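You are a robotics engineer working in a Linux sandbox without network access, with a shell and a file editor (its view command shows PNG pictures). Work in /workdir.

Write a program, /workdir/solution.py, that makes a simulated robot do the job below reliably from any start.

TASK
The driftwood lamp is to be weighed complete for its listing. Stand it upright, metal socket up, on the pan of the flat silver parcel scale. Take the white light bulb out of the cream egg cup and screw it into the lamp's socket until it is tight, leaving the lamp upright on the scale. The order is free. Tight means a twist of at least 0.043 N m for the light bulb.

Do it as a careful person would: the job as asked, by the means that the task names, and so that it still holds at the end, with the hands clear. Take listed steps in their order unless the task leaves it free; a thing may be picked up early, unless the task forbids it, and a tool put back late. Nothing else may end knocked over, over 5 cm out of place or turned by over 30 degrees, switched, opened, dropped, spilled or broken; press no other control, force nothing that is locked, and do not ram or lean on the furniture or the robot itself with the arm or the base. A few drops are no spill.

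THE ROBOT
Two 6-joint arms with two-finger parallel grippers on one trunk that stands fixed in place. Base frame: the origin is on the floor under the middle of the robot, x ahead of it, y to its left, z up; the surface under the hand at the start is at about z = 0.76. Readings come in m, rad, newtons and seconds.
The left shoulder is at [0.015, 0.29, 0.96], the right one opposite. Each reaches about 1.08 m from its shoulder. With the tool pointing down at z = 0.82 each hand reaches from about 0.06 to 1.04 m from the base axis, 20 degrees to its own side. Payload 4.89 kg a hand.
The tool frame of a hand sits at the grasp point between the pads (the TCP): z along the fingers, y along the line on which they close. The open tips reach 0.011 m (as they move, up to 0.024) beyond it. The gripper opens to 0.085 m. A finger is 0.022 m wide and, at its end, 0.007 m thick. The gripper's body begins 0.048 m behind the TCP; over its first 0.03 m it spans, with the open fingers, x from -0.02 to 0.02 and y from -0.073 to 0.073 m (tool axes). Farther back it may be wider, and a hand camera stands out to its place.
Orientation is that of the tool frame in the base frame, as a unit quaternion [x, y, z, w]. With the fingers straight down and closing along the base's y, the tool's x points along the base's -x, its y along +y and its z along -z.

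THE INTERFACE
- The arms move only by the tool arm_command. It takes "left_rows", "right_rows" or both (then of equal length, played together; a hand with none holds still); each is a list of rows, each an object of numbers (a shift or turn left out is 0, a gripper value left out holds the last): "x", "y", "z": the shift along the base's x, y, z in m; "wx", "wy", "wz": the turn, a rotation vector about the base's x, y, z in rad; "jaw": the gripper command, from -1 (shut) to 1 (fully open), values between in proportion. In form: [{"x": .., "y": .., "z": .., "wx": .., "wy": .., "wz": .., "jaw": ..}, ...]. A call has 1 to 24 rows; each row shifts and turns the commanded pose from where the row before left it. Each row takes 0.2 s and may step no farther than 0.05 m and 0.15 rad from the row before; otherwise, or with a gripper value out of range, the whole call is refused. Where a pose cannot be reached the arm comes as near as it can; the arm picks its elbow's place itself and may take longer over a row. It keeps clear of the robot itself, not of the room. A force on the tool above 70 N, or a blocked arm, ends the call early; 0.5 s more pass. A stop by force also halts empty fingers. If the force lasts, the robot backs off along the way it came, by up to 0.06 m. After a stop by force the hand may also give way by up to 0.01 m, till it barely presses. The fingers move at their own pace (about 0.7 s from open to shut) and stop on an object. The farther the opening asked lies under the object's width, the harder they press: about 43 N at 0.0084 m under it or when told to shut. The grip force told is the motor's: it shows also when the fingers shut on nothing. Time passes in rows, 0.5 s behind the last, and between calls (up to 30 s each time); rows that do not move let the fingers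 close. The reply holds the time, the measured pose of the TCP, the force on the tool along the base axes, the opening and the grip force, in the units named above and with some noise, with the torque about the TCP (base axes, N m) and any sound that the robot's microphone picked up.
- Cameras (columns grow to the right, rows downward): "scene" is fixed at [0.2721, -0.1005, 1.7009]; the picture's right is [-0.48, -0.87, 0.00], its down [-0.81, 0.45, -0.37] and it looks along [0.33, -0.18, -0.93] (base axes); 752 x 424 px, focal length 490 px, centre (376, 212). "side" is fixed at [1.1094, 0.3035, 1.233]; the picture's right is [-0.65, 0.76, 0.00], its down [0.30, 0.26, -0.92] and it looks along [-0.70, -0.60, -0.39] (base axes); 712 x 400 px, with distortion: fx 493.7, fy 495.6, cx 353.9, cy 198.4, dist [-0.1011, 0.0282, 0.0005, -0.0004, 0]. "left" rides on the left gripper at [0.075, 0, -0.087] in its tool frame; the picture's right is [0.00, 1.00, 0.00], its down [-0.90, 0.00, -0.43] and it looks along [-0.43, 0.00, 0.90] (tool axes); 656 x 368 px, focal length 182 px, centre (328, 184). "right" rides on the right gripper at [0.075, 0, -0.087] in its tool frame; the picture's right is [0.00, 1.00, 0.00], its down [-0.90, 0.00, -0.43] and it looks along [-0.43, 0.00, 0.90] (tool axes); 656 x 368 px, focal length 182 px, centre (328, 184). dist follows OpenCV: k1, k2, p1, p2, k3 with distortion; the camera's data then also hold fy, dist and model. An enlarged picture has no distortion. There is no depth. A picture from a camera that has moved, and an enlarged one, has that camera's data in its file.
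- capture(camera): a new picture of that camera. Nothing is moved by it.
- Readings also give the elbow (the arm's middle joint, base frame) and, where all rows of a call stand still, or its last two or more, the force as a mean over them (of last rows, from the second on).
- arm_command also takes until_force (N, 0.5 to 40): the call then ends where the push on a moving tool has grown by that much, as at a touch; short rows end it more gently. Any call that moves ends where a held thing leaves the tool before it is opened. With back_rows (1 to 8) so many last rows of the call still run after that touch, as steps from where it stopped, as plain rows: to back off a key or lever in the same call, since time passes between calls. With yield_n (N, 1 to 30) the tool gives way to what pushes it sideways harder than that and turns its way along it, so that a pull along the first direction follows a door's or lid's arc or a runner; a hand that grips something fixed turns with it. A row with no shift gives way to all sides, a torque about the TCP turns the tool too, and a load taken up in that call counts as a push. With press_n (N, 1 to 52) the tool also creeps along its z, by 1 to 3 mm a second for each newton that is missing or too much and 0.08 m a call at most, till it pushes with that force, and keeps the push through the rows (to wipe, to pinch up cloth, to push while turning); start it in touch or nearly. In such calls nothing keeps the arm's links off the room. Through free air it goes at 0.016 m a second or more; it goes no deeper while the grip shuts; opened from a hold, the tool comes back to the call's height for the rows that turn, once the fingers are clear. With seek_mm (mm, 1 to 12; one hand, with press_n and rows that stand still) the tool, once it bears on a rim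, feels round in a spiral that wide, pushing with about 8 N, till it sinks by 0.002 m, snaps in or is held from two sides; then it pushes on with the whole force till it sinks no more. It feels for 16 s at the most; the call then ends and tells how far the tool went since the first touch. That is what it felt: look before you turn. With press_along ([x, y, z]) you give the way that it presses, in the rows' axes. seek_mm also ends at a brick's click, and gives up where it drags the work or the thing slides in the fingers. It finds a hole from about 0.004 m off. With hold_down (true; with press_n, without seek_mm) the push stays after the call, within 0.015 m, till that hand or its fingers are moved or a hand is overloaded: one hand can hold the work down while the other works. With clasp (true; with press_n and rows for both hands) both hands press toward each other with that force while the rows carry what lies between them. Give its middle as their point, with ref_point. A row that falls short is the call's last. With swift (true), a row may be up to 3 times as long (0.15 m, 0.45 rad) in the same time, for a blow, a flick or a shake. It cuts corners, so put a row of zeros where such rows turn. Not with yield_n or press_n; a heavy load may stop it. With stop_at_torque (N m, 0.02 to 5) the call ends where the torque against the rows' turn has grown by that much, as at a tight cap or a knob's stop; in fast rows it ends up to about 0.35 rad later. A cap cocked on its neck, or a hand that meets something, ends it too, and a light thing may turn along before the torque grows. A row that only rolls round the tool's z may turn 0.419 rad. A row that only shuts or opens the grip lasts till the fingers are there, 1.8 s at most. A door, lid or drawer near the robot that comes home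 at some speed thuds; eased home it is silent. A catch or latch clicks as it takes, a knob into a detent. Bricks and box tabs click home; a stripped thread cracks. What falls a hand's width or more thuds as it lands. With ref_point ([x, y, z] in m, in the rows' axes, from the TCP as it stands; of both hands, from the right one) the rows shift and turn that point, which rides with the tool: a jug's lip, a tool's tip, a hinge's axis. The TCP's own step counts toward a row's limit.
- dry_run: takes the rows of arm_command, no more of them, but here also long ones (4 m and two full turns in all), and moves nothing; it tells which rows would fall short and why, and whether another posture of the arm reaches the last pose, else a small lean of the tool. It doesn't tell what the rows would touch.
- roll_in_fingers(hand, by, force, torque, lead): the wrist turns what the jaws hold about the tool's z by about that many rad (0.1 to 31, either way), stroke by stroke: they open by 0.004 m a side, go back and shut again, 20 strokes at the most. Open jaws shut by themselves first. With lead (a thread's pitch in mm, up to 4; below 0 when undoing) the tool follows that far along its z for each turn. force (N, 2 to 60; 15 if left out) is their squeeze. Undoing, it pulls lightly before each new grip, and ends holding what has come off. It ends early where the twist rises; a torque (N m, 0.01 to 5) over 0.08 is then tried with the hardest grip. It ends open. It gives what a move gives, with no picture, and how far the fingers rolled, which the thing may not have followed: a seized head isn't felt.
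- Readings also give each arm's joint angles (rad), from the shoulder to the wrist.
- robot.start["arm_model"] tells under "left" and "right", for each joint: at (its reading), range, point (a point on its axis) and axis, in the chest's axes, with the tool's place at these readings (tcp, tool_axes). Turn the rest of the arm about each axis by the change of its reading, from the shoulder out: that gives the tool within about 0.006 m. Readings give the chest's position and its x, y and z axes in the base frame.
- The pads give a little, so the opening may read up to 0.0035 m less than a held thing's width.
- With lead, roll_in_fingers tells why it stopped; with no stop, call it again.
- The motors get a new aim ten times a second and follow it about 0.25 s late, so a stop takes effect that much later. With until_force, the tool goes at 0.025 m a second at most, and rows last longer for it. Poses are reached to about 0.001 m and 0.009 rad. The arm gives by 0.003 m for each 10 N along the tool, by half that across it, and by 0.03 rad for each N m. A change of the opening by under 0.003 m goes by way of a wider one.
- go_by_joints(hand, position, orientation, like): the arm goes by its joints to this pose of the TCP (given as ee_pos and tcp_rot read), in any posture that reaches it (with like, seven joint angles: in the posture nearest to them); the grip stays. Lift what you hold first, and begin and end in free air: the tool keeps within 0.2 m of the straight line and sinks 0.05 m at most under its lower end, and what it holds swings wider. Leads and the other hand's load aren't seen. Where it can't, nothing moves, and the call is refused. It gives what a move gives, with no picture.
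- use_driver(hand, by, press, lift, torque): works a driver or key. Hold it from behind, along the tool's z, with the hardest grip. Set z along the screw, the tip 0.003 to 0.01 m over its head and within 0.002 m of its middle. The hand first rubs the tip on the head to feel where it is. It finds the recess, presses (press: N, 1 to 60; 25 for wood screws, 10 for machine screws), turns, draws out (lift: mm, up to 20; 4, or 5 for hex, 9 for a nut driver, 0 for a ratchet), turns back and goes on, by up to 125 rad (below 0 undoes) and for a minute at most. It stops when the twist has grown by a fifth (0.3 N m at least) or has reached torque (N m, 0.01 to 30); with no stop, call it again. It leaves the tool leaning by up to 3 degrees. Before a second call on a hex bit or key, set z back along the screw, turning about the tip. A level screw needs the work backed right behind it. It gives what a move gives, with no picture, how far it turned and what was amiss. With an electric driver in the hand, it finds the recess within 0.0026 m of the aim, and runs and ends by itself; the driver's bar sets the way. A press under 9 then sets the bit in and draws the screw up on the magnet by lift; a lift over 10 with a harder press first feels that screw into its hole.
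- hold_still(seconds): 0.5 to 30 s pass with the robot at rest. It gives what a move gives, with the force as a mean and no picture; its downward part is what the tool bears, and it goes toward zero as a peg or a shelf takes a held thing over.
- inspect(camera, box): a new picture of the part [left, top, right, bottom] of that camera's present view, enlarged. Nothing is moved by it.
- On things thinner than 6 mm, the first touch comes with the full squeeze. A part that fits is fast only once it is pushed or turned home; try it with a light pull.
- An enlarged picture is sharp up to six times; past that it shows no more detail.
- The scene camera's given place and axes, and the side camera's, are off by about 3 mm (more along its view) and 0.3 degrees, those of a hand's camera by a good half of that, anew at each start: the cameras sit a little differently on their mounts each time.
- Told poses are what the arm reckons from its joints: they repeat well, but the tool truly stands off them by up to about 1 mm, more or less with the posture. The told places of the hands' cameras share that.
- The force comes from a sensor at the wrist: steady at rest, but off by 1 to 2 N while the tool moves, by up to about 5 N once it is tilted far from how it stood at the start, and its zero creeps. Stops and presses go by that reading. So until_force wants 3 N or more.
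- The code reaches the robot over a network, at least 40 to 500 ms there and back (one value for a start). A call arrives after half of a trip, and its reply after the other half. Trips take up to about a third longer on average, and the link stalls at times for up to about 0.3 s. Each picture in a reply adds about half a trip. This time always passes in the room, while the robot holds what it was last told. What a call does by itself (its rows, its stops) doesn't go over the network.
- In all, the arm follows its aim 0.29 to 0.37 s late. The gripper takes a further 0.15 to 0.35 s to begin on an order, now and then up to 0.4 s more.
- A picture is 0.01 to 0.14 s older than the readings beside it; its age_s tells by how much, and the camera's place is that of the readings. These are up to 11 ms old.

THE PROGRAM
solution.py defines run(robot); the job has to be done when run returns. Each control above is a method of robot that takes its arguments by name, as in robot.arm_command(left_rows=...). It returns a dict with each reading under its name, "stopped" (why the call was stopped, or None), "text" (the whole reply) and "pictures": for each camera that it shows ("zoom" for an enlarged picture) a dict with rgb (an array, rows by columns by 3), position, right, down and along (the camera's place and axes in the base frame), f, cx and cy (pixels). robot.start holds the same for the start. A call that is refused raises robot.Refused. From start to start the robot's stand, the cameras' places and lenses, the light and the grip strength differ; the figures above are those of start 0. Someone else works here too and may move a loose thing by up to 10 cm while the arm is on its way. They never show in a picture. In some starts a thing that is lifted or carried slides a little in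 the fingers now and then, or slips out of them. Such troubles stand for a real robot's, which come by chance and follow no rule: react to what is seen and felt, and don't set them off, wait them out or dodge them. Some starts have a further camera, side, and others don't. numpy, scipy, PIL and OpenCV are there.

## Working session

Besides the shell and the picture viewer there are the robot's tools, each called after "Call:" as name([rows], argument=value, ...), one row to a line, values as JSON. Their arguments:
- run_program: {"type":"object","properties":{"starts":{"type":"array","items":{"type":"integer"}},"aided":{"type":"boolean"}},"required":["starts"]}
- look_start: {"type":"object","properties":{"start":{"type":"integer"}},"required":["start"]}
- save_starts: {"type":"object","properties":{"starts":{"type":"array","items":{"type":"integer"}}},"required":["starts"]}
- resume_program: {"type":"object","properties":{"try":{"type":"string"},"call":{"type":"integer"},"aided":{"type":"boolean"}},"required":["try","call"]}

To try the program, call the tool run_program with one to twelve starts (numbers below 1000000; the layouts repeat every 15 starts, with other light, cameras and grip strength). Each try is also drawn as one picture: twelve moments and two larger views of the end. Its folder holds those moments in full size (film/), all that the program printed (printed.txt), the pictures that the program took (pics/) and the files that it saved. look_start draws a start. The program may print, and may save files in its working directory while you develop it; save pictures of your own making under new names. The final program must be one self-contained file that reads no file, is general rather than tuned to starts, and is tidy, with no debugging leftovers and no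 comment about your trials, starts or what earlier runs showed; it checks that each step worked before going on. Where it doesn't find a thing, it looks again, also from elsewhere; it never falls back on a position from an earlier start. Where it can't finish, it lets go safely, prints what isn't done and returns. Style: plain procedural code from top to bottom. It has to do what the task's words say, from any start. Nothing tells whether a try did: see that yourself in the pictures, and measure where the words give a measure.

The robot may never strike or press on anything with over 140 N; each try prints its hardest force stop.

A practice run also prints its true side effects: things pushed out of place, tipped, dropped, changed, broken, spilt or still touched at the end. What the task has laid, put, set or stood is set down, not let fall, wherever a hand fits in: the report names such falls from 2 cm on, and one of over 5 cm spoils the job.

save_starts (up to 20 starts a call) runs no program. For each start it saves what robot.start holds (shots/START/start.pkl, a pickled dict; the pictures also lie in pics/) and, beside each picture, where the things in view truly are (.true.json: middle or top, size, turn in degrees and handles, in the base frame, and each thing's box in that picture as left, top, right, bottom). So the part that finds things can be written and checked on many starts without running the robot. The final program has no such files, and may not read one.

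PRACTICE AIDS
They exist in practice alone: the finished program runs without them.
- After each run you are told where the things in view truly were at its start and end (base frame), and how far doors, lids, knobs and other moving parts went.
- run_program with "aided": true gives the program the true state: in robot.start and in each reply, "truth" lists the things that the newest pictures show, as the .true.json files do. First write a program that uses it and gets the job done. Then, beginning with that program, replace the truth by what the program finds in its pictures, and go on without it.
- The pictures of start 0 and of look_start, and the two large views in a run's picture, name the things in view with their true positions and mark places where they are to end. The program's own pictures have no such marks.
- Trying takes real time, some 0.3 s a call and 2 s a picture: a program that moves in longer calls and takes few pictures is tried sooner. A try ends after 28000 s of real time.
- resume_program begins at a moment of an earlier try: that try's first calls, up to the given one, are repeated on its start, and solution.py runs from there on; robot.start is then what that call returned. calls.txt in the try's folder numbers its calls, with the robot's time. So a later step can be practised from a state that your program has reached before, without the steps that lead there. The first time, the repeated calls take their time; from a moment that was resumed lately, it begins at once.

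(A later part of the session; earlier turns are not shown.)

View /workdir/my/a.png

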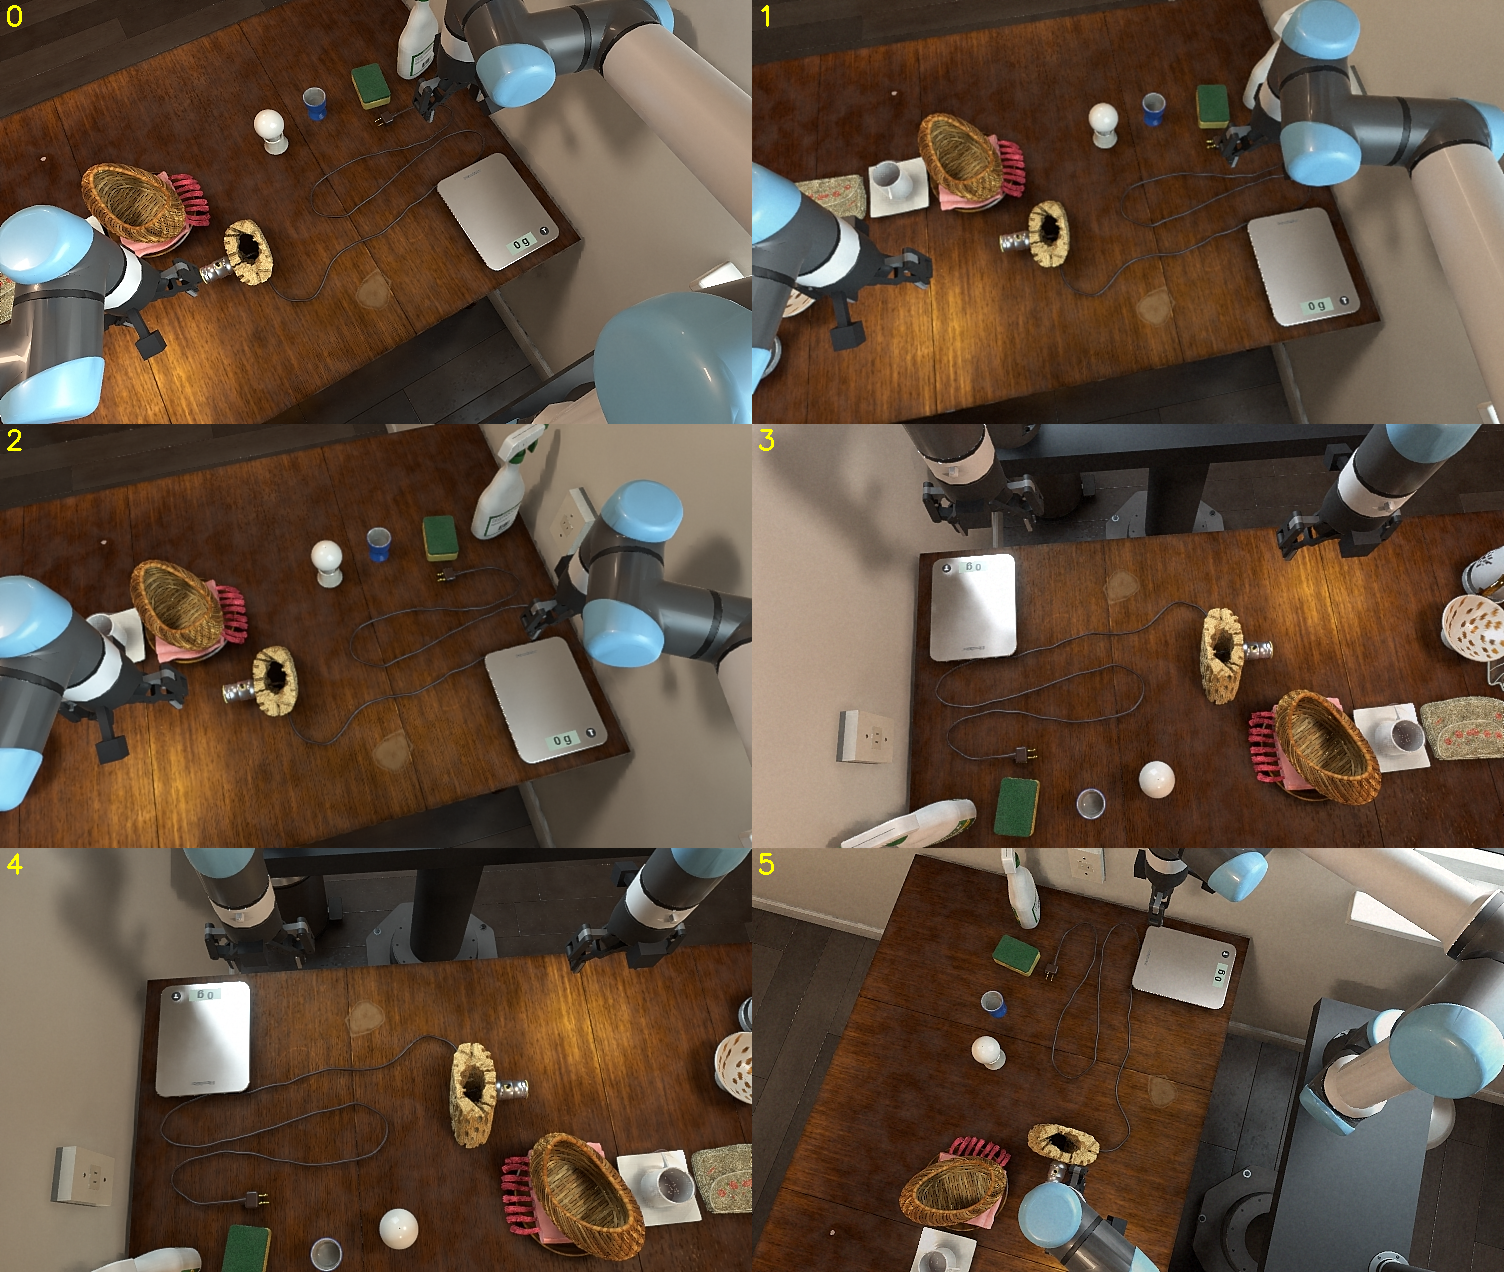

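View /workdir/my/b.png

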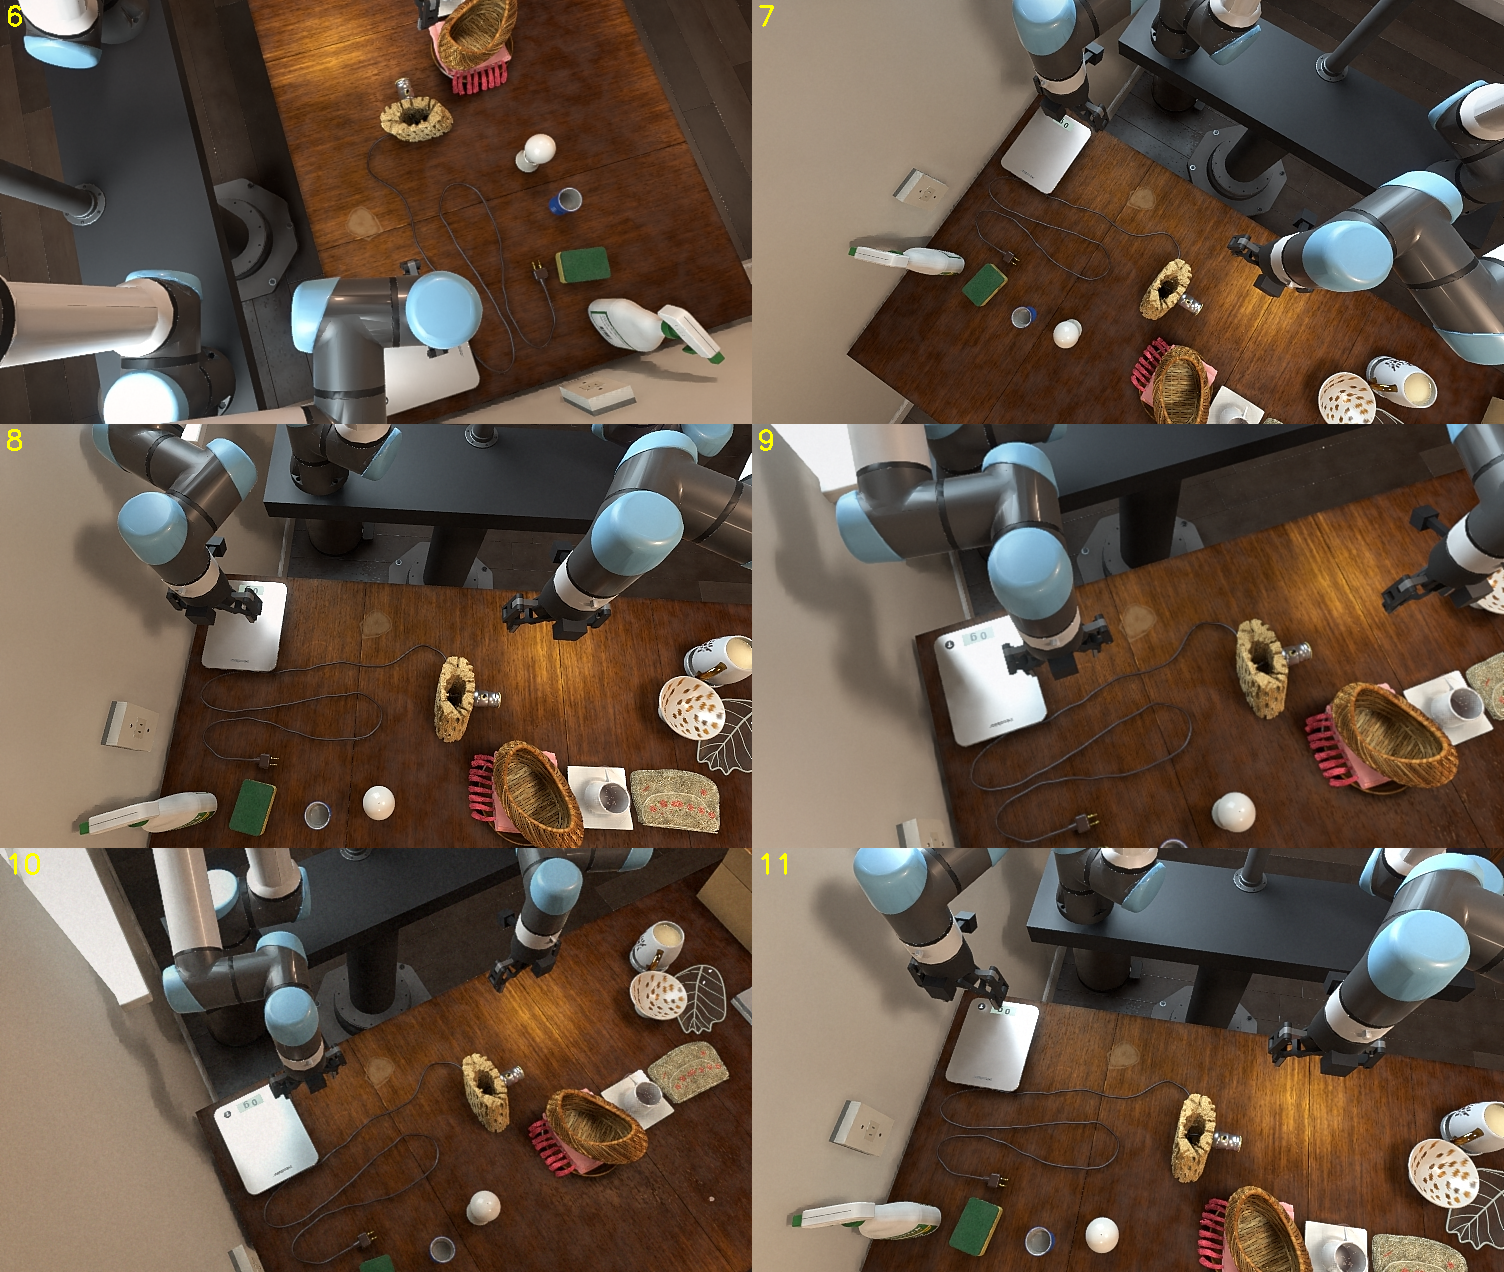

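View /workdir/my/c.png

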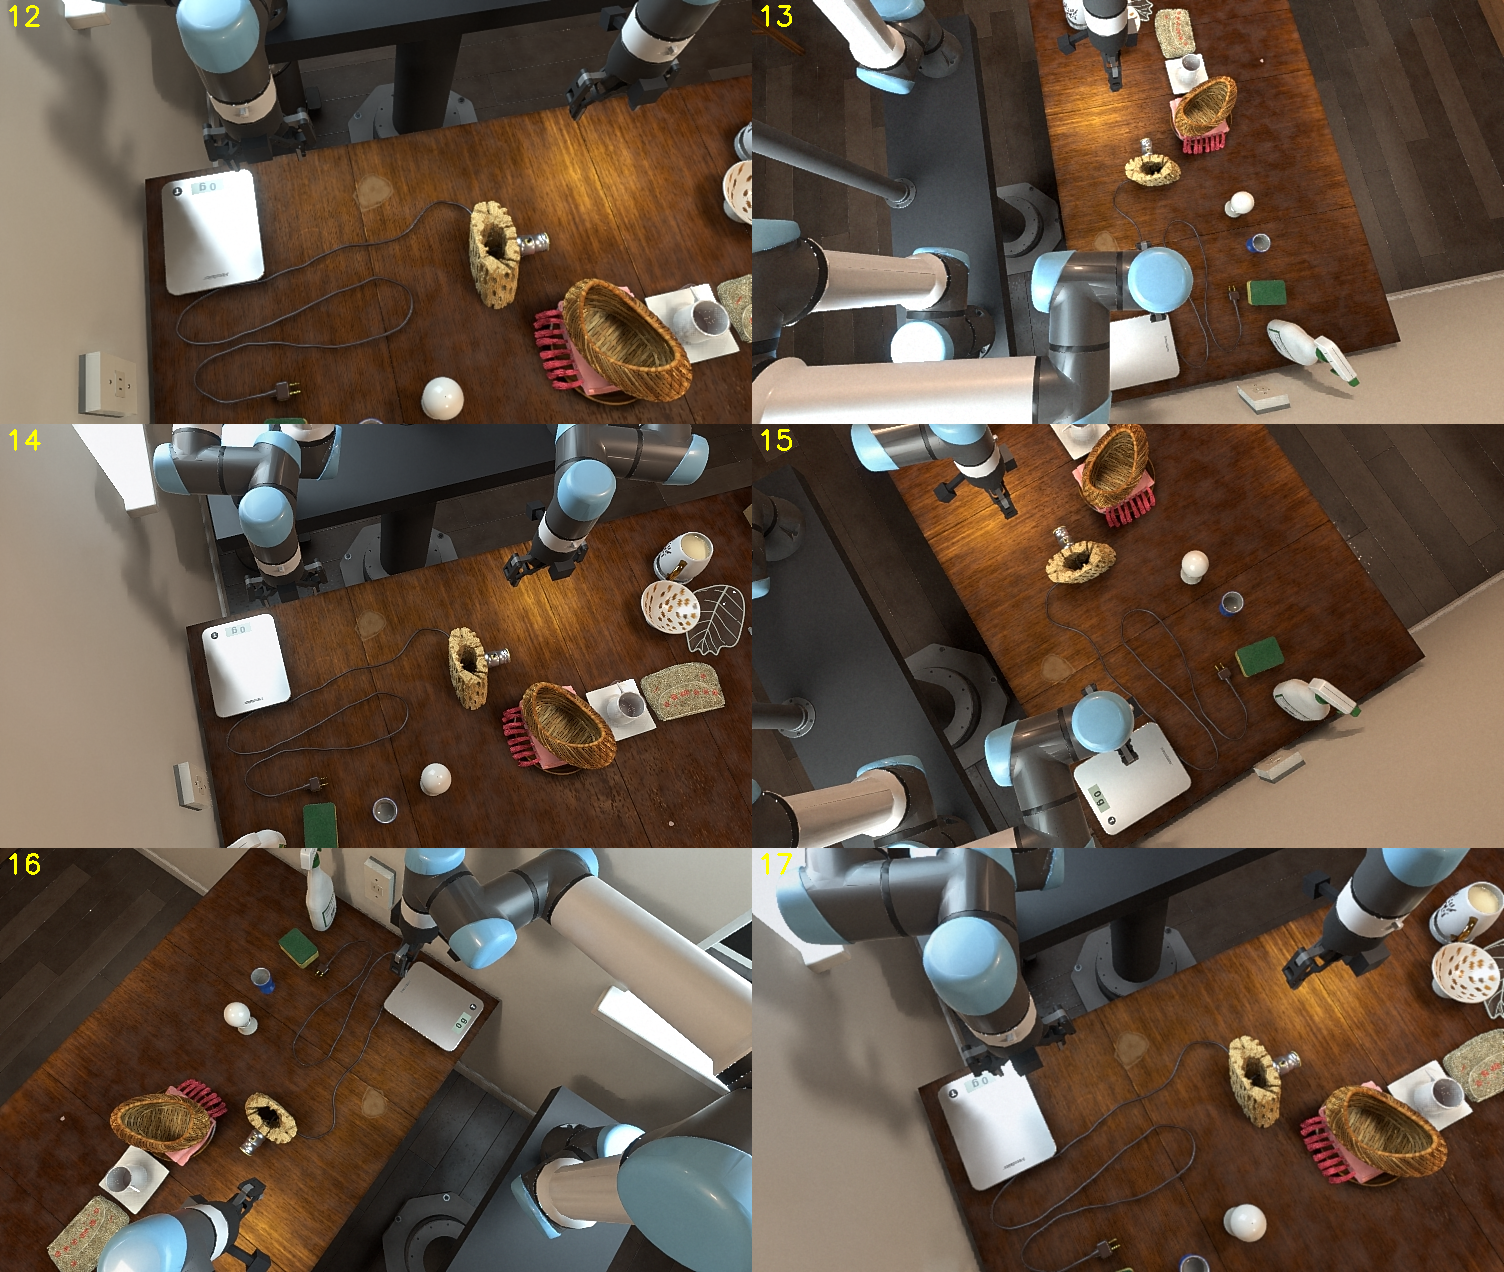

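```bash
cd /workdir; cat > solution.py <<'E'
import numpy as np, pickle, json
from scipy.spatial.transform import Rotation as Rot
def proj(p,X):
    d=np.array(X)-p['position']; z=d@p['along']
    return p['cx']+p['f']*(d@p['right'])/z, p['cy']+p['f']*(d@p['down'])/z, z
def run(robot):
    s=robot.start
    print([t['name'] for t in s['truth']])
    print([a for a in dir(robot) if not a.startswith('_')])
    out=[]
    for cam,X,r in [('scene',[.639,.006,.803],.11),('side',[.639,.006,.803],.11),('left',[.639,.006,.803],.11),('right',[.639,.006,.803],.11),('side',[.85,-.17,.82],.08),('scene',[.85,-.17,.82],.08),('scene',[.485,-.5,.77],.15)]:
        p=s['pictures'][cam]
        u,v,z=proj(p,X); h=r*p['f']/z
        H,W=p['rgb'].shape[:2]
        try:
            q=robot.inspect(camera=cam,box=[int(max(0,u-h)),int(max(0,v-h)),int(min(W,u+h)),int(min(H,v+h))])
            print(cam,u,v,h,{k:(v if k!='rgb' else v.shape) for k,v in q['pictures']['zoom'].items()}, q.get('time_s'), list(q.keys()))
        except robot.Refused as e: print('ref',e)
    print(q['text'])
    r=robot.arm_command(right_rows=[{'z':0.02}])
    print(r['text'], list(r['pictures']), list(r.keys()))
    r=robot.dry_run(right_rows=[{'x':0.3,'y':0.3},{'x':0.3}])
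    print(r['text'], list(r.keys()))
    r=robot.hold_still(seconds=0.5)
    print(r['text'], list(r.keys()))
    r=robot.capture(camera='right')
    print(r['text'], list(r.keys()))
E
```

```text
(no output)
```

Call:
run_program(starts=[0], aided=true)

```text
start 0: the program ran to its end; ended at 5 s after 11 calls; force stops 0; side effects: none; picture: runs/002_start0/film.png
truly, at the start (base frame, m): driftwood lamp middle [0.639, 0.006, 0.803], turned 178.0 degrees; parcel scale pan top [0.503, -0.5, 0.778], turned -90.0 degrees; lamp switch middle [0.631, 0.036, 0.806], slid to 0.0 (shut 0.0, open 0.007); lamp cord middle [0.648, -0.345, 0.764]; parcel scale middle [0.485, -0.5, 0.769], turned -90.0 degrees; lamp plug middle [0.785, -0.41, 0.769], turned 0.0 degrees; towel tassel middle [0.751, 0.047, 0.782]; towel tassel middle [0.763, 0.042, 0.778]; spray cleaner trigger middle [0.903, -0.584, 0.985], turned to -0.0 degrees (shut 0.0, open 20.0); woven basket middle [0.819, 0.128, 0.847], turned -90.0 degrees; towel tassel middle [0.781, 0.037, 0.78]; spray cleaner middle [0.89, -0.55, 0.895], turned 110.0 degrees; towel tassel middle [0.796, 0.036, 0.782]; fringed towel middle [0.811, 0.125, 0.78], its own corners [[0.87, 0.186, 0.783], [0.872, 0.063, 0.776], [0.879, 0.064, 0.797], [0.875, 0.186, 0.793]], 26% lying open; sponge middle [0.875, -0.42, 0.776]; towel tassel middle [0.815, 0.036, 0.782]
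truly, at the end (base frame, m): driftwood lamp middle [0.639, 0.006, 0.803], turned 178.0 degrees; parcel scale pan top [0.503, -0.5, 0.778], turned -90.0 degrees; lamp switch middle [0.631, 0.036, 0.806], slid to 0.0 (shut 0.0, open 0.007); lamp cord middle [0.648, -0.345, 0.764]; towel tassel middle [0.751, 0.047, 0.782]; parcel scale middle [0.485, -0.5, 0.769], turned -90.0 degrees; towel tassel middle [0.763, 0.042, 0.778]; lamp plug middle [0.785, -0.41, 0.769], turned 0.0 degrees; woven basket middle [0.819, 0.128, 0.847], turned -90.0 degrees; spray cleaner trigger middle [0.903, -0.584, 0.985], turned to -0.0 degrees (shut 0.0, open 20.0); towel tassel middle [0.781, 0.037, 0.78]; towel tassel middle [0.796, 0.036, 0.782]; fringed towel middle [0.811, 0.125, 0.78], its own corners [[0.87, 0.186, 0.783], [0.872, 0.063, 0.776], [0.879, 0.064, 0.797], [0.875, 0.186, 0.793]], 26% lying open; spray cleaner middle [0.89, -0.55, 0.895], turned 110.0 degrees; towel tassel middle [0.815, 0.036, 0.782]; round wooden tray middle [0.816, 0.12, 0.771], turned -90.0 degrees
truly, parts that move: lamp switch slides from 0 (shut) to 7 (open) mm: 0 at the start, 0 to 0 on the way, 0 at the end; spray cleaner trigger turns from 0 (shut) to 20 (open) degrees: -0 at the start, -0 to -0 on the way, -0 at the end
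e: [-0.04, -0.03, 0.0]
left_width: 0.0851
left_finger_force: 0.1
left_joint angles: [0.337, 0.243, 0.0, 1.707, 1.951, 1.571, 0.337]
left_elbow: [0.1538, 0.3801, 1.3732]
right_ee_pos: [0.6275, -0.4412, 1.0285]
right_tcp_rot: [0.0, 1.0, 0.0, 0.0]
right_ft_force: [0.1, -0.4, -0.3]
right_torque: [0.05, 0.0, 0.0]
right_width: 0.0851
right_finger_force: 0.0
right_joint angles: [-0.276, 0.176, 0.0, 1.674, 1.85, 1.571, -0.276]
right_elbow: [0.134, -0.4341, 1.378]
right joints allow a turn about the tool's z of: [3.316, -2.793]
chest position: [0.0001, -0.0, 0.96]
chest axes: [[1.0, 0.0, 0.0], [0.0, 1.0, 0.0], [0.0, 0.0, 1.0]] [] ['stopped', 'text', 'time_s', 'left_ee_pos', 'left_tcp_rot', 'left_ft_force', 'left_torque', 'left_width', 'left_finger_force', 'left_joint angles', 'left_elbow', 'right_ee_pos', 'right_tcp_rot', 'right_ft_force', 'right_torque', 'right_width', 'right_finger_force', 'right_joint angles', 'right_elbow', "right joints allow a turn about the tool's z of", 'chest position', 'chest axes', 'truth', 'pictures']
right hand would fall short: row 1, 2 (row 1: joint 3 at its end (1 is at the shoulder); short by 0.049 m and 0.0 rad; no clear posture reaches the last pose from here) ['stopped', 'text', 'right hand would fall short', 'truth', 'pictures']
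time_s: 4.6
left_ee_pos: [0.5506, 0.1066, 0.9852]
left_tcp_rot: [0.0, 1.0, 0.0, 0.0]
left_ft_force: [-0.1, 0.1, 0.1]
left_mean force: [-0.19, -0.19, 0.19]
left_torque: [-0.02, -0.01, 0.0]
left_width: 0.0851
left_finger_force: 0.0
left_joint angles: [0.337, 0.243, 0.0, 1.707, 1.951, 1.571, 0.337]
left_elbow: [0.1538, 0.3801, 1.3732]
right_ee_pos: [0.6275, -0.4411, 1.0284]
right_tcp_rot: [0.0, 1.0, 0.0, 0.0]
right_ft_force: [-0.2, 0.1, -0.3]
right_mean force: [-0.02, 0.13, -0.35]
right_torque: [-0.02, -0.05, -0.01]
right_width: 0.0851
right_finger_force: 0.0
right_joint angles: [-0.276, 0.176, 0.0, 1.674, 1.85, 1.571, -0.276]
right_elbow: [0.134, -0.4341, 1.378]
chest position: [0.0001, -0.0, 0.96]
chest axes: [[1.0, 0.0, 0.0], [0.0, 1.0, 0.0], [0.0, 0.0, 1.0]] ['stopped', 'text', 'time_s', 'left_ee_pos', 'left_tcp_rot', 'left_ft_force', 'left_mean force', 'left_torque', 'left_width', 'left_finger_force', 'left_joint angles', 'left_elbow', 'right_ee_pos', 'right_tcp_rot', 'right_ft_force', 'right_mean force', 'right_torque', 'right_width', 'right_finger_force', 'right_joint angles', 'right_elbow', 'chest position', 'chest axes', 'truth', 'pictures']
taken ['stopped', 'text', 'taken', 'truth', 'pictures']
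```

```bash
cd /workdir; ls runs runs/002_start0 runs/002_start0/*/; head -c 3500 runs/002_start0/printed.txt; cat runs/002_start0/calls.txt | cut -c1-200
cat > tile.py <<'E'
import sys, cv2, numpy as np
out=sys.argv[1]; cols=int(sys.argv[2]); w=int(sys.argv[3])
ims=[]
for f in sys.argv[4:]:
    im=cv2.imread(f); im=cv2.resize(im,(w,int(im.shape[0]*w/im.shape[1])),interpolation=cv2.INTER_AREA if w<im.shape[1] else cv2.INTER_CUBIC)
    p=f.split('/'); cv2.putText(im,(p[1][:16]+' ' if len(p)>2 else '')+p[-1][:-4],(3,12),0,0.4,(0,255,255),1); ims.append(im)
rows=[]
for i in range(0,len(ims),cols):
    r=ims[i:i+cols]; h=max(a.shape[0] for a in r)
    R=np.zeros((h,w*cols,3),np.uint8)
    for j,a in enumerate(r): R[:a.shape[0],j*w:(j+1)*w]=a
    rows.append(R)
cv2.imwrite(out,np.vstack(rows))
E
python3 tile.py my/a.png 4 400 runs/002_start0/pics/*zoom*.png
```

```text
runs:
002_start0

runs/002_start0:
calls.txt
film
film.png
pics
printed.txt
solution.py

runs/002_start0/film/:
00_0s.png
01_0s.png
02_0s.png
03_0s.png
04_0s.png
05_0s.png
06_5s.png
07_5s.png
08_5s.png
09_5s.png
10_5s.png
11_5s.png

runs/002_start0/pics/:
000_left.json
000_left.png
000_right.json
000_right.png
000_scene.json
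000_scene.png
000_side.json
000_side.png
001_zoom.json
001_zoom.png
002_zoom.json
002_zoom.png
003_zoom.json
003_zoom.png
004_zoom.json
004_zoom.png
005_zoom.json
005_zoom.png
006_zoom.json
006_zoom.png
007_zoom.json
007_zoom.png
011_right.json
011_right.png
['driftwood lamp', 'parcel scale pan', 'lamp switch', 'lamp cord', 'parcel scale', 'lamp plug', 'towel tassel', 'towel tassel', 'spray cleaner trigger', 'woven basket', 'towel tassel', 'spray cleaner', 'towel tassel', 'fringed towel', 'sponge', 'towel tassel']
['Refused', 'start']
scene 233.74051358027836 257.63349632617695 57.766604982319855 {'position': array([ 0.2721, -0.1005,  1.7009]), 'right': array([-0.4844, -0.8748,  0.    ]), 'down': array([-0.811 ,  0.4491, -0.3749]), 'along': array([ 0.328 , -0.1816, -0.9271]), 'f': 1791.9, 'cx': 898.7, 'cy': 47.5, 'age_s': 0.023, 'rgb': (424, 752, 3)} None ['stopped', 'text', '3.66 times; it has an f, cx and cy of its own', 'truth', 'pictures']
side 414.37933374521276 330.454324915413 80.48337389291086 {'position': array([1.1094, 0.3035, 1.233 ]), 'right': array([-0.6541,  0.7564,  0.    ]), 'down': array([ 0.2958,  0.2558, -0.9203]), 'along': array([-0.6962, -0.602 , -0.3911]), 'f': 1264.4, 'cx': 199.1, 'cy': -129.3, 'age_s': 0.039, 'rgb': (398, 712, 3)} None ['stopped', 'text', '2.56 times; it has an f, cx and cy of its own', 'truth', 'pictures']
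left 269.9407883358664 202.40278493935023 63.753182242529114 {'position': array([0.4753, 0.1065, 1.0725]), 'right': array([ 5.e-04,  1.e+00, -9.e-04]), 'down': array([ 0.9027, -0.    ,  0.4305]), 'along': array([ 0.4305, -0.001 , -0.9027]), 'f': 523.0, 'cx': 496.2, 'cy': 132.2, 'age_s': 0.039, 'rgb': (368, 656, 3)} None ['stopped', 'text', '2.88 times; it has an f, cx and cy of its own', 'truth', 'pictures']
right 597.776158645539 155.17706079004697 66.29502928093964 {'position': array([ 0.5524, -0.4415,  1.0963]), 'right': array([ 1.e-04,  1.e+00, -4.e-04]), 'down': array([ 0.9029, -0.    ,  0.4299]), 'along': array([ 4.299e-01, -4.000e-04, -9.029e-01]), 'f': 503.3, 'cx': -251.5, 'cy': 265.6, 'age_s': 0.028, 'rgb': (368, 656, 3)} None ['stopped', 'text', '2.77 times; it has an f, cx and cy of its own', 'truth', 'pictures']
side 205.52850569382326 341.851714770444 62.975394791276656 {'position': array([1.1094, 0.3035, 1.233 ]), 'right': array([-0.6541,  0.7564,  0.    ]), 'down': array([ 0.2958,  0.2558, -0.9203]), 'along': array([-0.6962, -0.602 , -0.3911]), 'f': 1535.1, 'cx': 830.8, 'cy': -248.0, 'age_s': 0.017, 'rgb': (398, 712, 3)} None ['stopped', 'text', '3.11 times; it has an f, cx and cy of its own', 'truth', 'pictures']
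scene 270.56736456821295 130.38140292003735 38.490273967304006 {'position': array([ 0.2721, -0.1005,  1.7009]), 'right': array([-0.4844, -0.8748,  0.    ]), 'down': array([-0.811 ,  0.4491, -0.3749]), 'along': array([ 0.328 , -0.1816, -0.9271]), 'f': 2699.5, 'cx': 956.9, 'cy': 666.3, 'age_s': 0.034, 'rgb': (424, 752, 3)} None ['stopped', 'text', '5.51 times; it has an f, cx and cy of its own', 'truth', 'pictures']
scene 496.1119112563146 210.49688636601508 73.13377655670882 {'position': array([ 0.2721, -0.1005,  1.7009]), 'right': array([-0.4844, -0.8748,  0.    ]), 'down': array([-0.811 ,  0.4491, -0.3749]), 'along': array([ 0.328 , -0.1816, -0.9271]), 'f': 1423.7, 'cx': 29.0, 'cy': 217.8, 'age_s': 0.022, 'rgb': (424, 752, 3)} None ['stopped', 'text', '2.90 times; it has an f, cx and cy of its own', 'truth', 'pictures']
2.90 times; it has an f, cx and cy of its own
time_s: 3.1
left_ee_pos: [0.5506, 0.1066, 0.9852]
left_tcp_rot: [0.0, 1.0, 0.0, 0.0]
left_ft_force: [-0.2, 0.2, 0.0]
left_torque: [-0.04, -0.03, 0.0]
left_width: 0.0851
left_finger_force: 0.1
left_joint angles: [0.337, 0.243, 0.0, 1.707, 1.951, 1.571, 0.337]
le1 0.2 s inspect
2 0.5 s inspect
3 0.8 s inspect
4 1.1 s inspect
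5 1.4 s inspect
6 1.7 s inspect
7 2.0 s inspect
8 3.1 s arm_command
9 3.4 s dry_run
10 4.6 s hold_still
11 4.8 s capture
```

View /workdir/my/a.png

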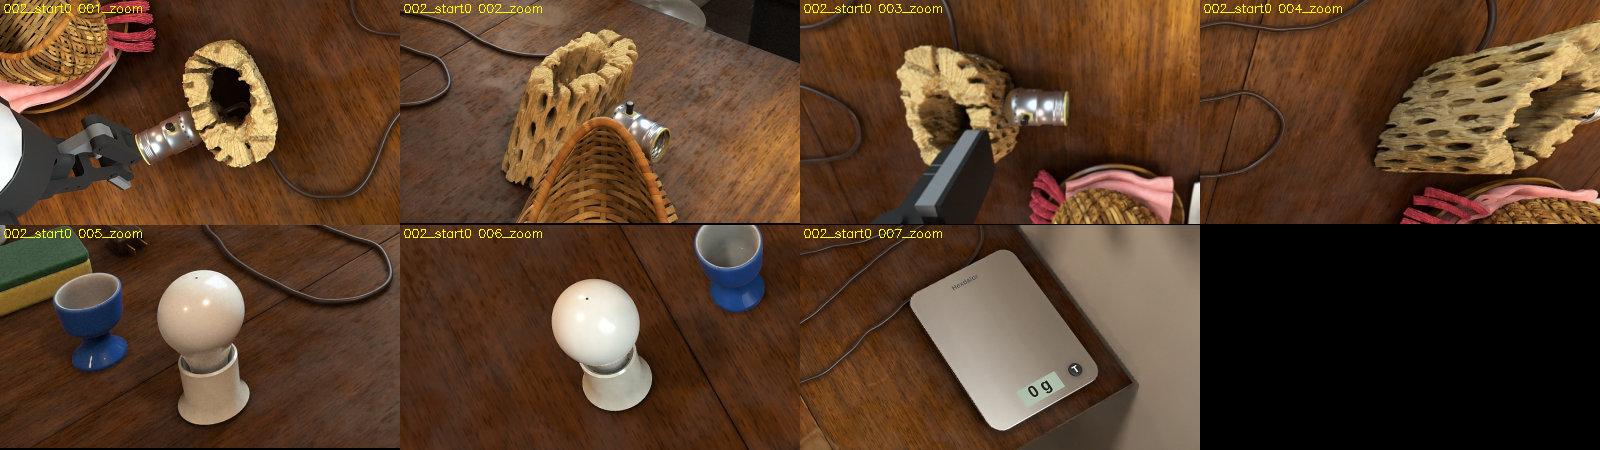

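```bash
cd /workdir; cat > dev_lib.py <<'E'
import numpy as np, pickle, json, cv2
from scipy.spatial.transform import Rotation as Rot
S={}
def unit(v):
    v=np.asarray(v,float); return v/np.linalg.norm(v)
def note(r):
    if 'time_s' in r: S.update({k:v for k,v in r.items() if k!='pictures'})
    return r
def pose(h): return np.array(S[h+'_ee_pos']), Rot.from_quat(S[h+'_tcp_rot']).as_matrix()
def frame(z,x):
    z=unit(z); x=np.asarray(x,float); x=unit(x-z*(x@z)); return np.column_stack([x,np.cross(z,x),z])
DOWN=frame([0,0,-1],[-1,0,0])
def rv(v): return Rot.from_rotvec(v).as_matrix()
def proj(p,X):
    d=np.array(X)-p['position']; z=d@p['along']
    return p['cx']+p['f']*(d@p['right'])/z, p['cy']+p['f']*(d@p['down'])/z, z
def row(d=(0,0,0),w=(0,0,0),jaw=None):
    r=dict(zip(['x','y','z','wx','wy','wz'],[float(a) for a in list(d)+list(w)]))
    if jaw is not None: r['jaw']=float(jaw)
    return r
def st(h,tag=''):
    p,R=pose(h)
    print(tag,h[0],'t',S['time_s'],p,'z',R[:,2].round(3),'F',S.get(h+'_ft_force'),'T',S[h+'_torque'],'w',S[h+'_width'],S[h+'_finger_force'],'q',np.round(S[h+'_joint angles'],2), S['stopped'] or '')
def move(robot,h,pos,R=None,jaw=None,step=0.045,turn=0.14,**kw):
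    p,R0=pose(h)
    if R is None: R=R0
    d=np.array(pos)-p; w=Rot.from_matrix(R@R0.T).as_rotvec()
    n=int(max(1,np.ceil(np.linalg.norm(d)/step),np.ceil(np.linalg.norm(w)/turn)))
    rows=[row(d/n,w/n,jaw)]*n
    for i in range(0,n,24):
        r=note(robot.arm_command(**{h+'_rows':rows[i:i+24]},**kw))
        if r['stopped']: print('STOPPED',r['stopped']); break
    return r
def grip(robot,h,jaw):
    return note(robot.arm_command(**{h+'_rows':[row(jaw=jaw)]}))
def zoom(robot,cam,X,r,p=None):
    p=p or robot.capture(camera=cam)['pictures'][cam]
    u,v,z=proj(p,X); h=r*p['f']/z
    H,W=p['rgb'].shape[:2]
    return robot.inspect(camera=cam,box=[int(max(0,u-h)),int(max(0,v-h)),int(min(W,u+h)),int(min(H,v+h))])
CAM=np.array([0.075,0,-0.087])
def handcam(h):
    p,R=pose(h)
    return dict(position=p+R@CAM,right=R@[0,1,0],down=R@[-.9027,0,-.4303],along=R@[-.4303,0,.9027],f=181.9,cx=328,cy=184,rgb=np.zeros((368,656,1)))
def truth(r,name):
    for t in r.get('truth',[]):
        if t['name']==name: return t
def extra(r):
    return [l for l in r['text'].split('\n') if not l.startswith(('left_','right_','chest','time_s'))]
np.set_printoptions(precision=4,suppress=True,linewidth=200)
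E
cat > e1.py <<'E'
def run(robot):
    note(robot.start)
    L=np.array([.635,.02,.803])
    # left hand views: camera placed at given points, tool z toward the lamp
    for c,x in [([.631,.045,1.05],[-1,0,0]),([.631,.2,.98],[-1,0,0]),([.631,.27,.88],[0,0,1])]:
        c=np.array(c); R=frame(L-c,x)
        if x==[0,0,1]:
            R=frame([0,-1,-1],[0,0,-1]); c=np.array([.60,.22,.84])
            move(robot,'left',[.58,.17,.95],R)
        move(robot,'left',c-R@CAM,R); st('left')
        zoom(robot,'left',L,.075)
    move(robot,'left',[.58,.17,1.0]);move(robot,'left',[.45,.35,1.05],DOWN)
    for c,x in [([.42,0,.96],[0,0,-1]),([.62,-.25,.98],[-1,0,0])]:
        c=np.array(c); R=frame(L-c-[0,0,.08],x)
        move(robot,'right',c-R@CAM,R); st('right')
        zoom(robot,'right',L,.075)
    move(robot,'right',[.85,-.17,.96],DOWN); st('right')
    r=zoom(robot,'right',[.85,-.17,.82],.07)
    print(truth(r,'light bulb'))
    move(robot,'right',[.55,-.5,.96],DOWN); st('right')
    r=zoom(robot,'right',[.485,-.5,.78],.14)
E
cat dev_lib.py e1.py > solution.py
```

```text
(no output)
```

Call:
run_program(starts=[0], aided=true)

```text
start 0: the program ran to its end; ended at 28 s after 24 calls; force stops 0; side effects: none; picture: runs/003_start0/film.png
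truly, at the start (base frame, m): driftwood lamp middle [0.639, 0.006, 0.803], turned 178.0 degrees; parcel scale pan top [0.503, -0.5, 0.778], turned -90.0 degrees; lamp switch middle [0.631, 0.036, 0.806], slid to 0.0 (shut 0.0, open 0.007); lamp cord middle [0.648, -0.345, 0.764]; parcel scale middle [0.485, -0.5, 0.769], turned -90.0 degrees; lamp plug middle [0.785, -0.41, 0.769], turned 0.0 degrees; towel tassel middle [0.751, 0.047, 0.782]; towel tassel middle [0.763, 0.042, 0.778]; spray cleaner trigger middle [0.903, -0.584, 0.985], turned to -0.0 degrees (shut 0.0, open 20.0); woven basket middle [0.819, 0.128, 0.847], turned -90.0 degrees; towel tassel middle [0.781, 0.037, 0.78]; spray cleaner middle [0.89, -0.55, 0.895], turned 110.0 degrees; towel tassel middle [0.796, 0.036, 0.782]; fringed towel middle [0.811, 0.125, 0.78], its own corners [[0.87, 0.186, 0.783], [0.872, 0.063, 0.776], [0.879, 0.064, 0.797], [0.875, 0.186, 0.793]], 26% lying open; sponge middle [0.875, -0.42, 0.776]; towel tassel middle [0.815, 0.036, 0.782]
truly, at the end (base frame, m): driftwood lamp middle [0.639, 0.006, 0.803], turned 178.0 degrees; parcel scale pan top [0.503, -0.5, 0.778], turned -90.0 degrees; parcel scale middle [0.485, -0.5, 0.769], turned -90.0 degrees; parcel scale tare button middle [0.399, -0.555, 0.779], slid to -0.0 (shut 0.0, open 0.002); lamp cord middle [0.648, -0.345, 0.764]; lamp plug middle [0.785, -0.41, 0.769], turned 0.0 degrees; footed bowl middle [0.627, 0.463, 0.794], turned -90.0 degrees; spray cleaner middle [0.89, -0.55, 0.895], turned 110.0 degrees; spray cleaner trigger middle [0.903, -0.584, 0.985], turned to -0.0 degrees (shut 0.0, open 20.0); sponge middle [0.875, -0.42, 0.776]; centre contact middle [0.632, 0.049, 0.803], slid to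 -0.0 (shut 0.0, open 0.002); blue egg cup middle [0.88, -0.285, 0.791], turned -90.0 degrees; lamp switch middle [0.631, 0.036, 0.806], slid to 0.0 (shut 0.0, open 0.007); plastic wrap middle [0.813, 0.279, 0.798]
truly, parts that move: lamp switch slides from 0 (shut) to 7 (open) mm: 0 at the start, 0 to 0 on the way, 0 at the end; spray cleaner trigger turns from 0 (shut) to 20 (open) degrees: -0 at the start, -0 to -0 on the way, -0 at the end; centre contact slides from 0 (shut) to 2 (open) mm: -0 at the start, -0 to -0 on the way, -0 at the end; parcel scale tare button slides from 0 (shut) to 2 (open) mm: -0 at the start, -0 to -0 on the way, -0 at the end
 l t 1.6 [0.7069 0.0355 0.9649] z [ 0.012 -0.098 -0.995] F [-0.3, -0.2, 0.2] T [-0.01, -0.03, 0.0] w 0.0851 0.1 q [0.33 0.62 0.   1.22 1.88 1.48 0.33] 
 l t 4.0 [0.7072 0.1399 0.9198] z [ 0.022 -0.714 -0.7  ] F [1.2, -2.2, 0.7] T [0.35, 0.1, -0.12] w 0.0851 0.1 q [-0.04  0.55  0.    1.66  2.19  0.78 -0.04] 
 l t 9.3 [0.5991 0.1045 0.831 ] z [-0.004 -0.707 -0.707] F [1.1, -1.7, 1.6] T [0.37, 0.09, -0.12] w 0.0851 0.0 q [ 0.02  0.55  0.    1.99  2.55  0.78 -1.55] 
 r t 18.1 [0.5333 0.0111 0.9463] z [ 0.671  0.062 -0.739] F [-0.3, 1.0, 0.0] T [-0.19, 0.06, -0.05] w 0.0851 0.1 q [0.67 0.38 0.   2.02 3.05 1.95 0.45] 
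 r t 21.2 [ 0.6984 -0.1888  0.923 ] z [ 0.041  0.724 -0.689] F [3.1, 1.0, -0.1] T [-0.19, 0.34, 0.36] w 0.0851 0.0 q [-0.13  0.5   0.    1.72  2.14  0.76 -0.13] 
 r t 23.8 [ 0.8504 -0.1704  0.9598] z [-0.     0.006 -1.   ] F [0.4, -0.1, -0.5] T [-0.02, 0.04, 0.03] w 0.0851 0.1 q [0.14 0.88 0.   0.77 1.65 1.57 0.14] 
{'name': 'light bulb', 'centre': [0.85, -0.17, 0.819], 'size': [0.06, 0.06, 0.106], 'yaw': -90.0, 'tilt': 0, 'foot_top_z': [0.766, 0.873]}
 r t 27.2 [ 0.5494 -0.5003  0.9593] z [ 0.004  0.002 -1.   ] F [0.0, -0.2, -0.5] T [0.01, 0.01, 0.01] w 0.0851 0.0 q [-0.44  0.07  0.    1.99  2.06  1.57 -0.44]
```

```bash
cd /workdir; python3 tile.py my/a.png 3 600 runs/003_start0/pics/*zoom*.png runs/003_start0/pics/02*right.png
```

```text
(no output)
```

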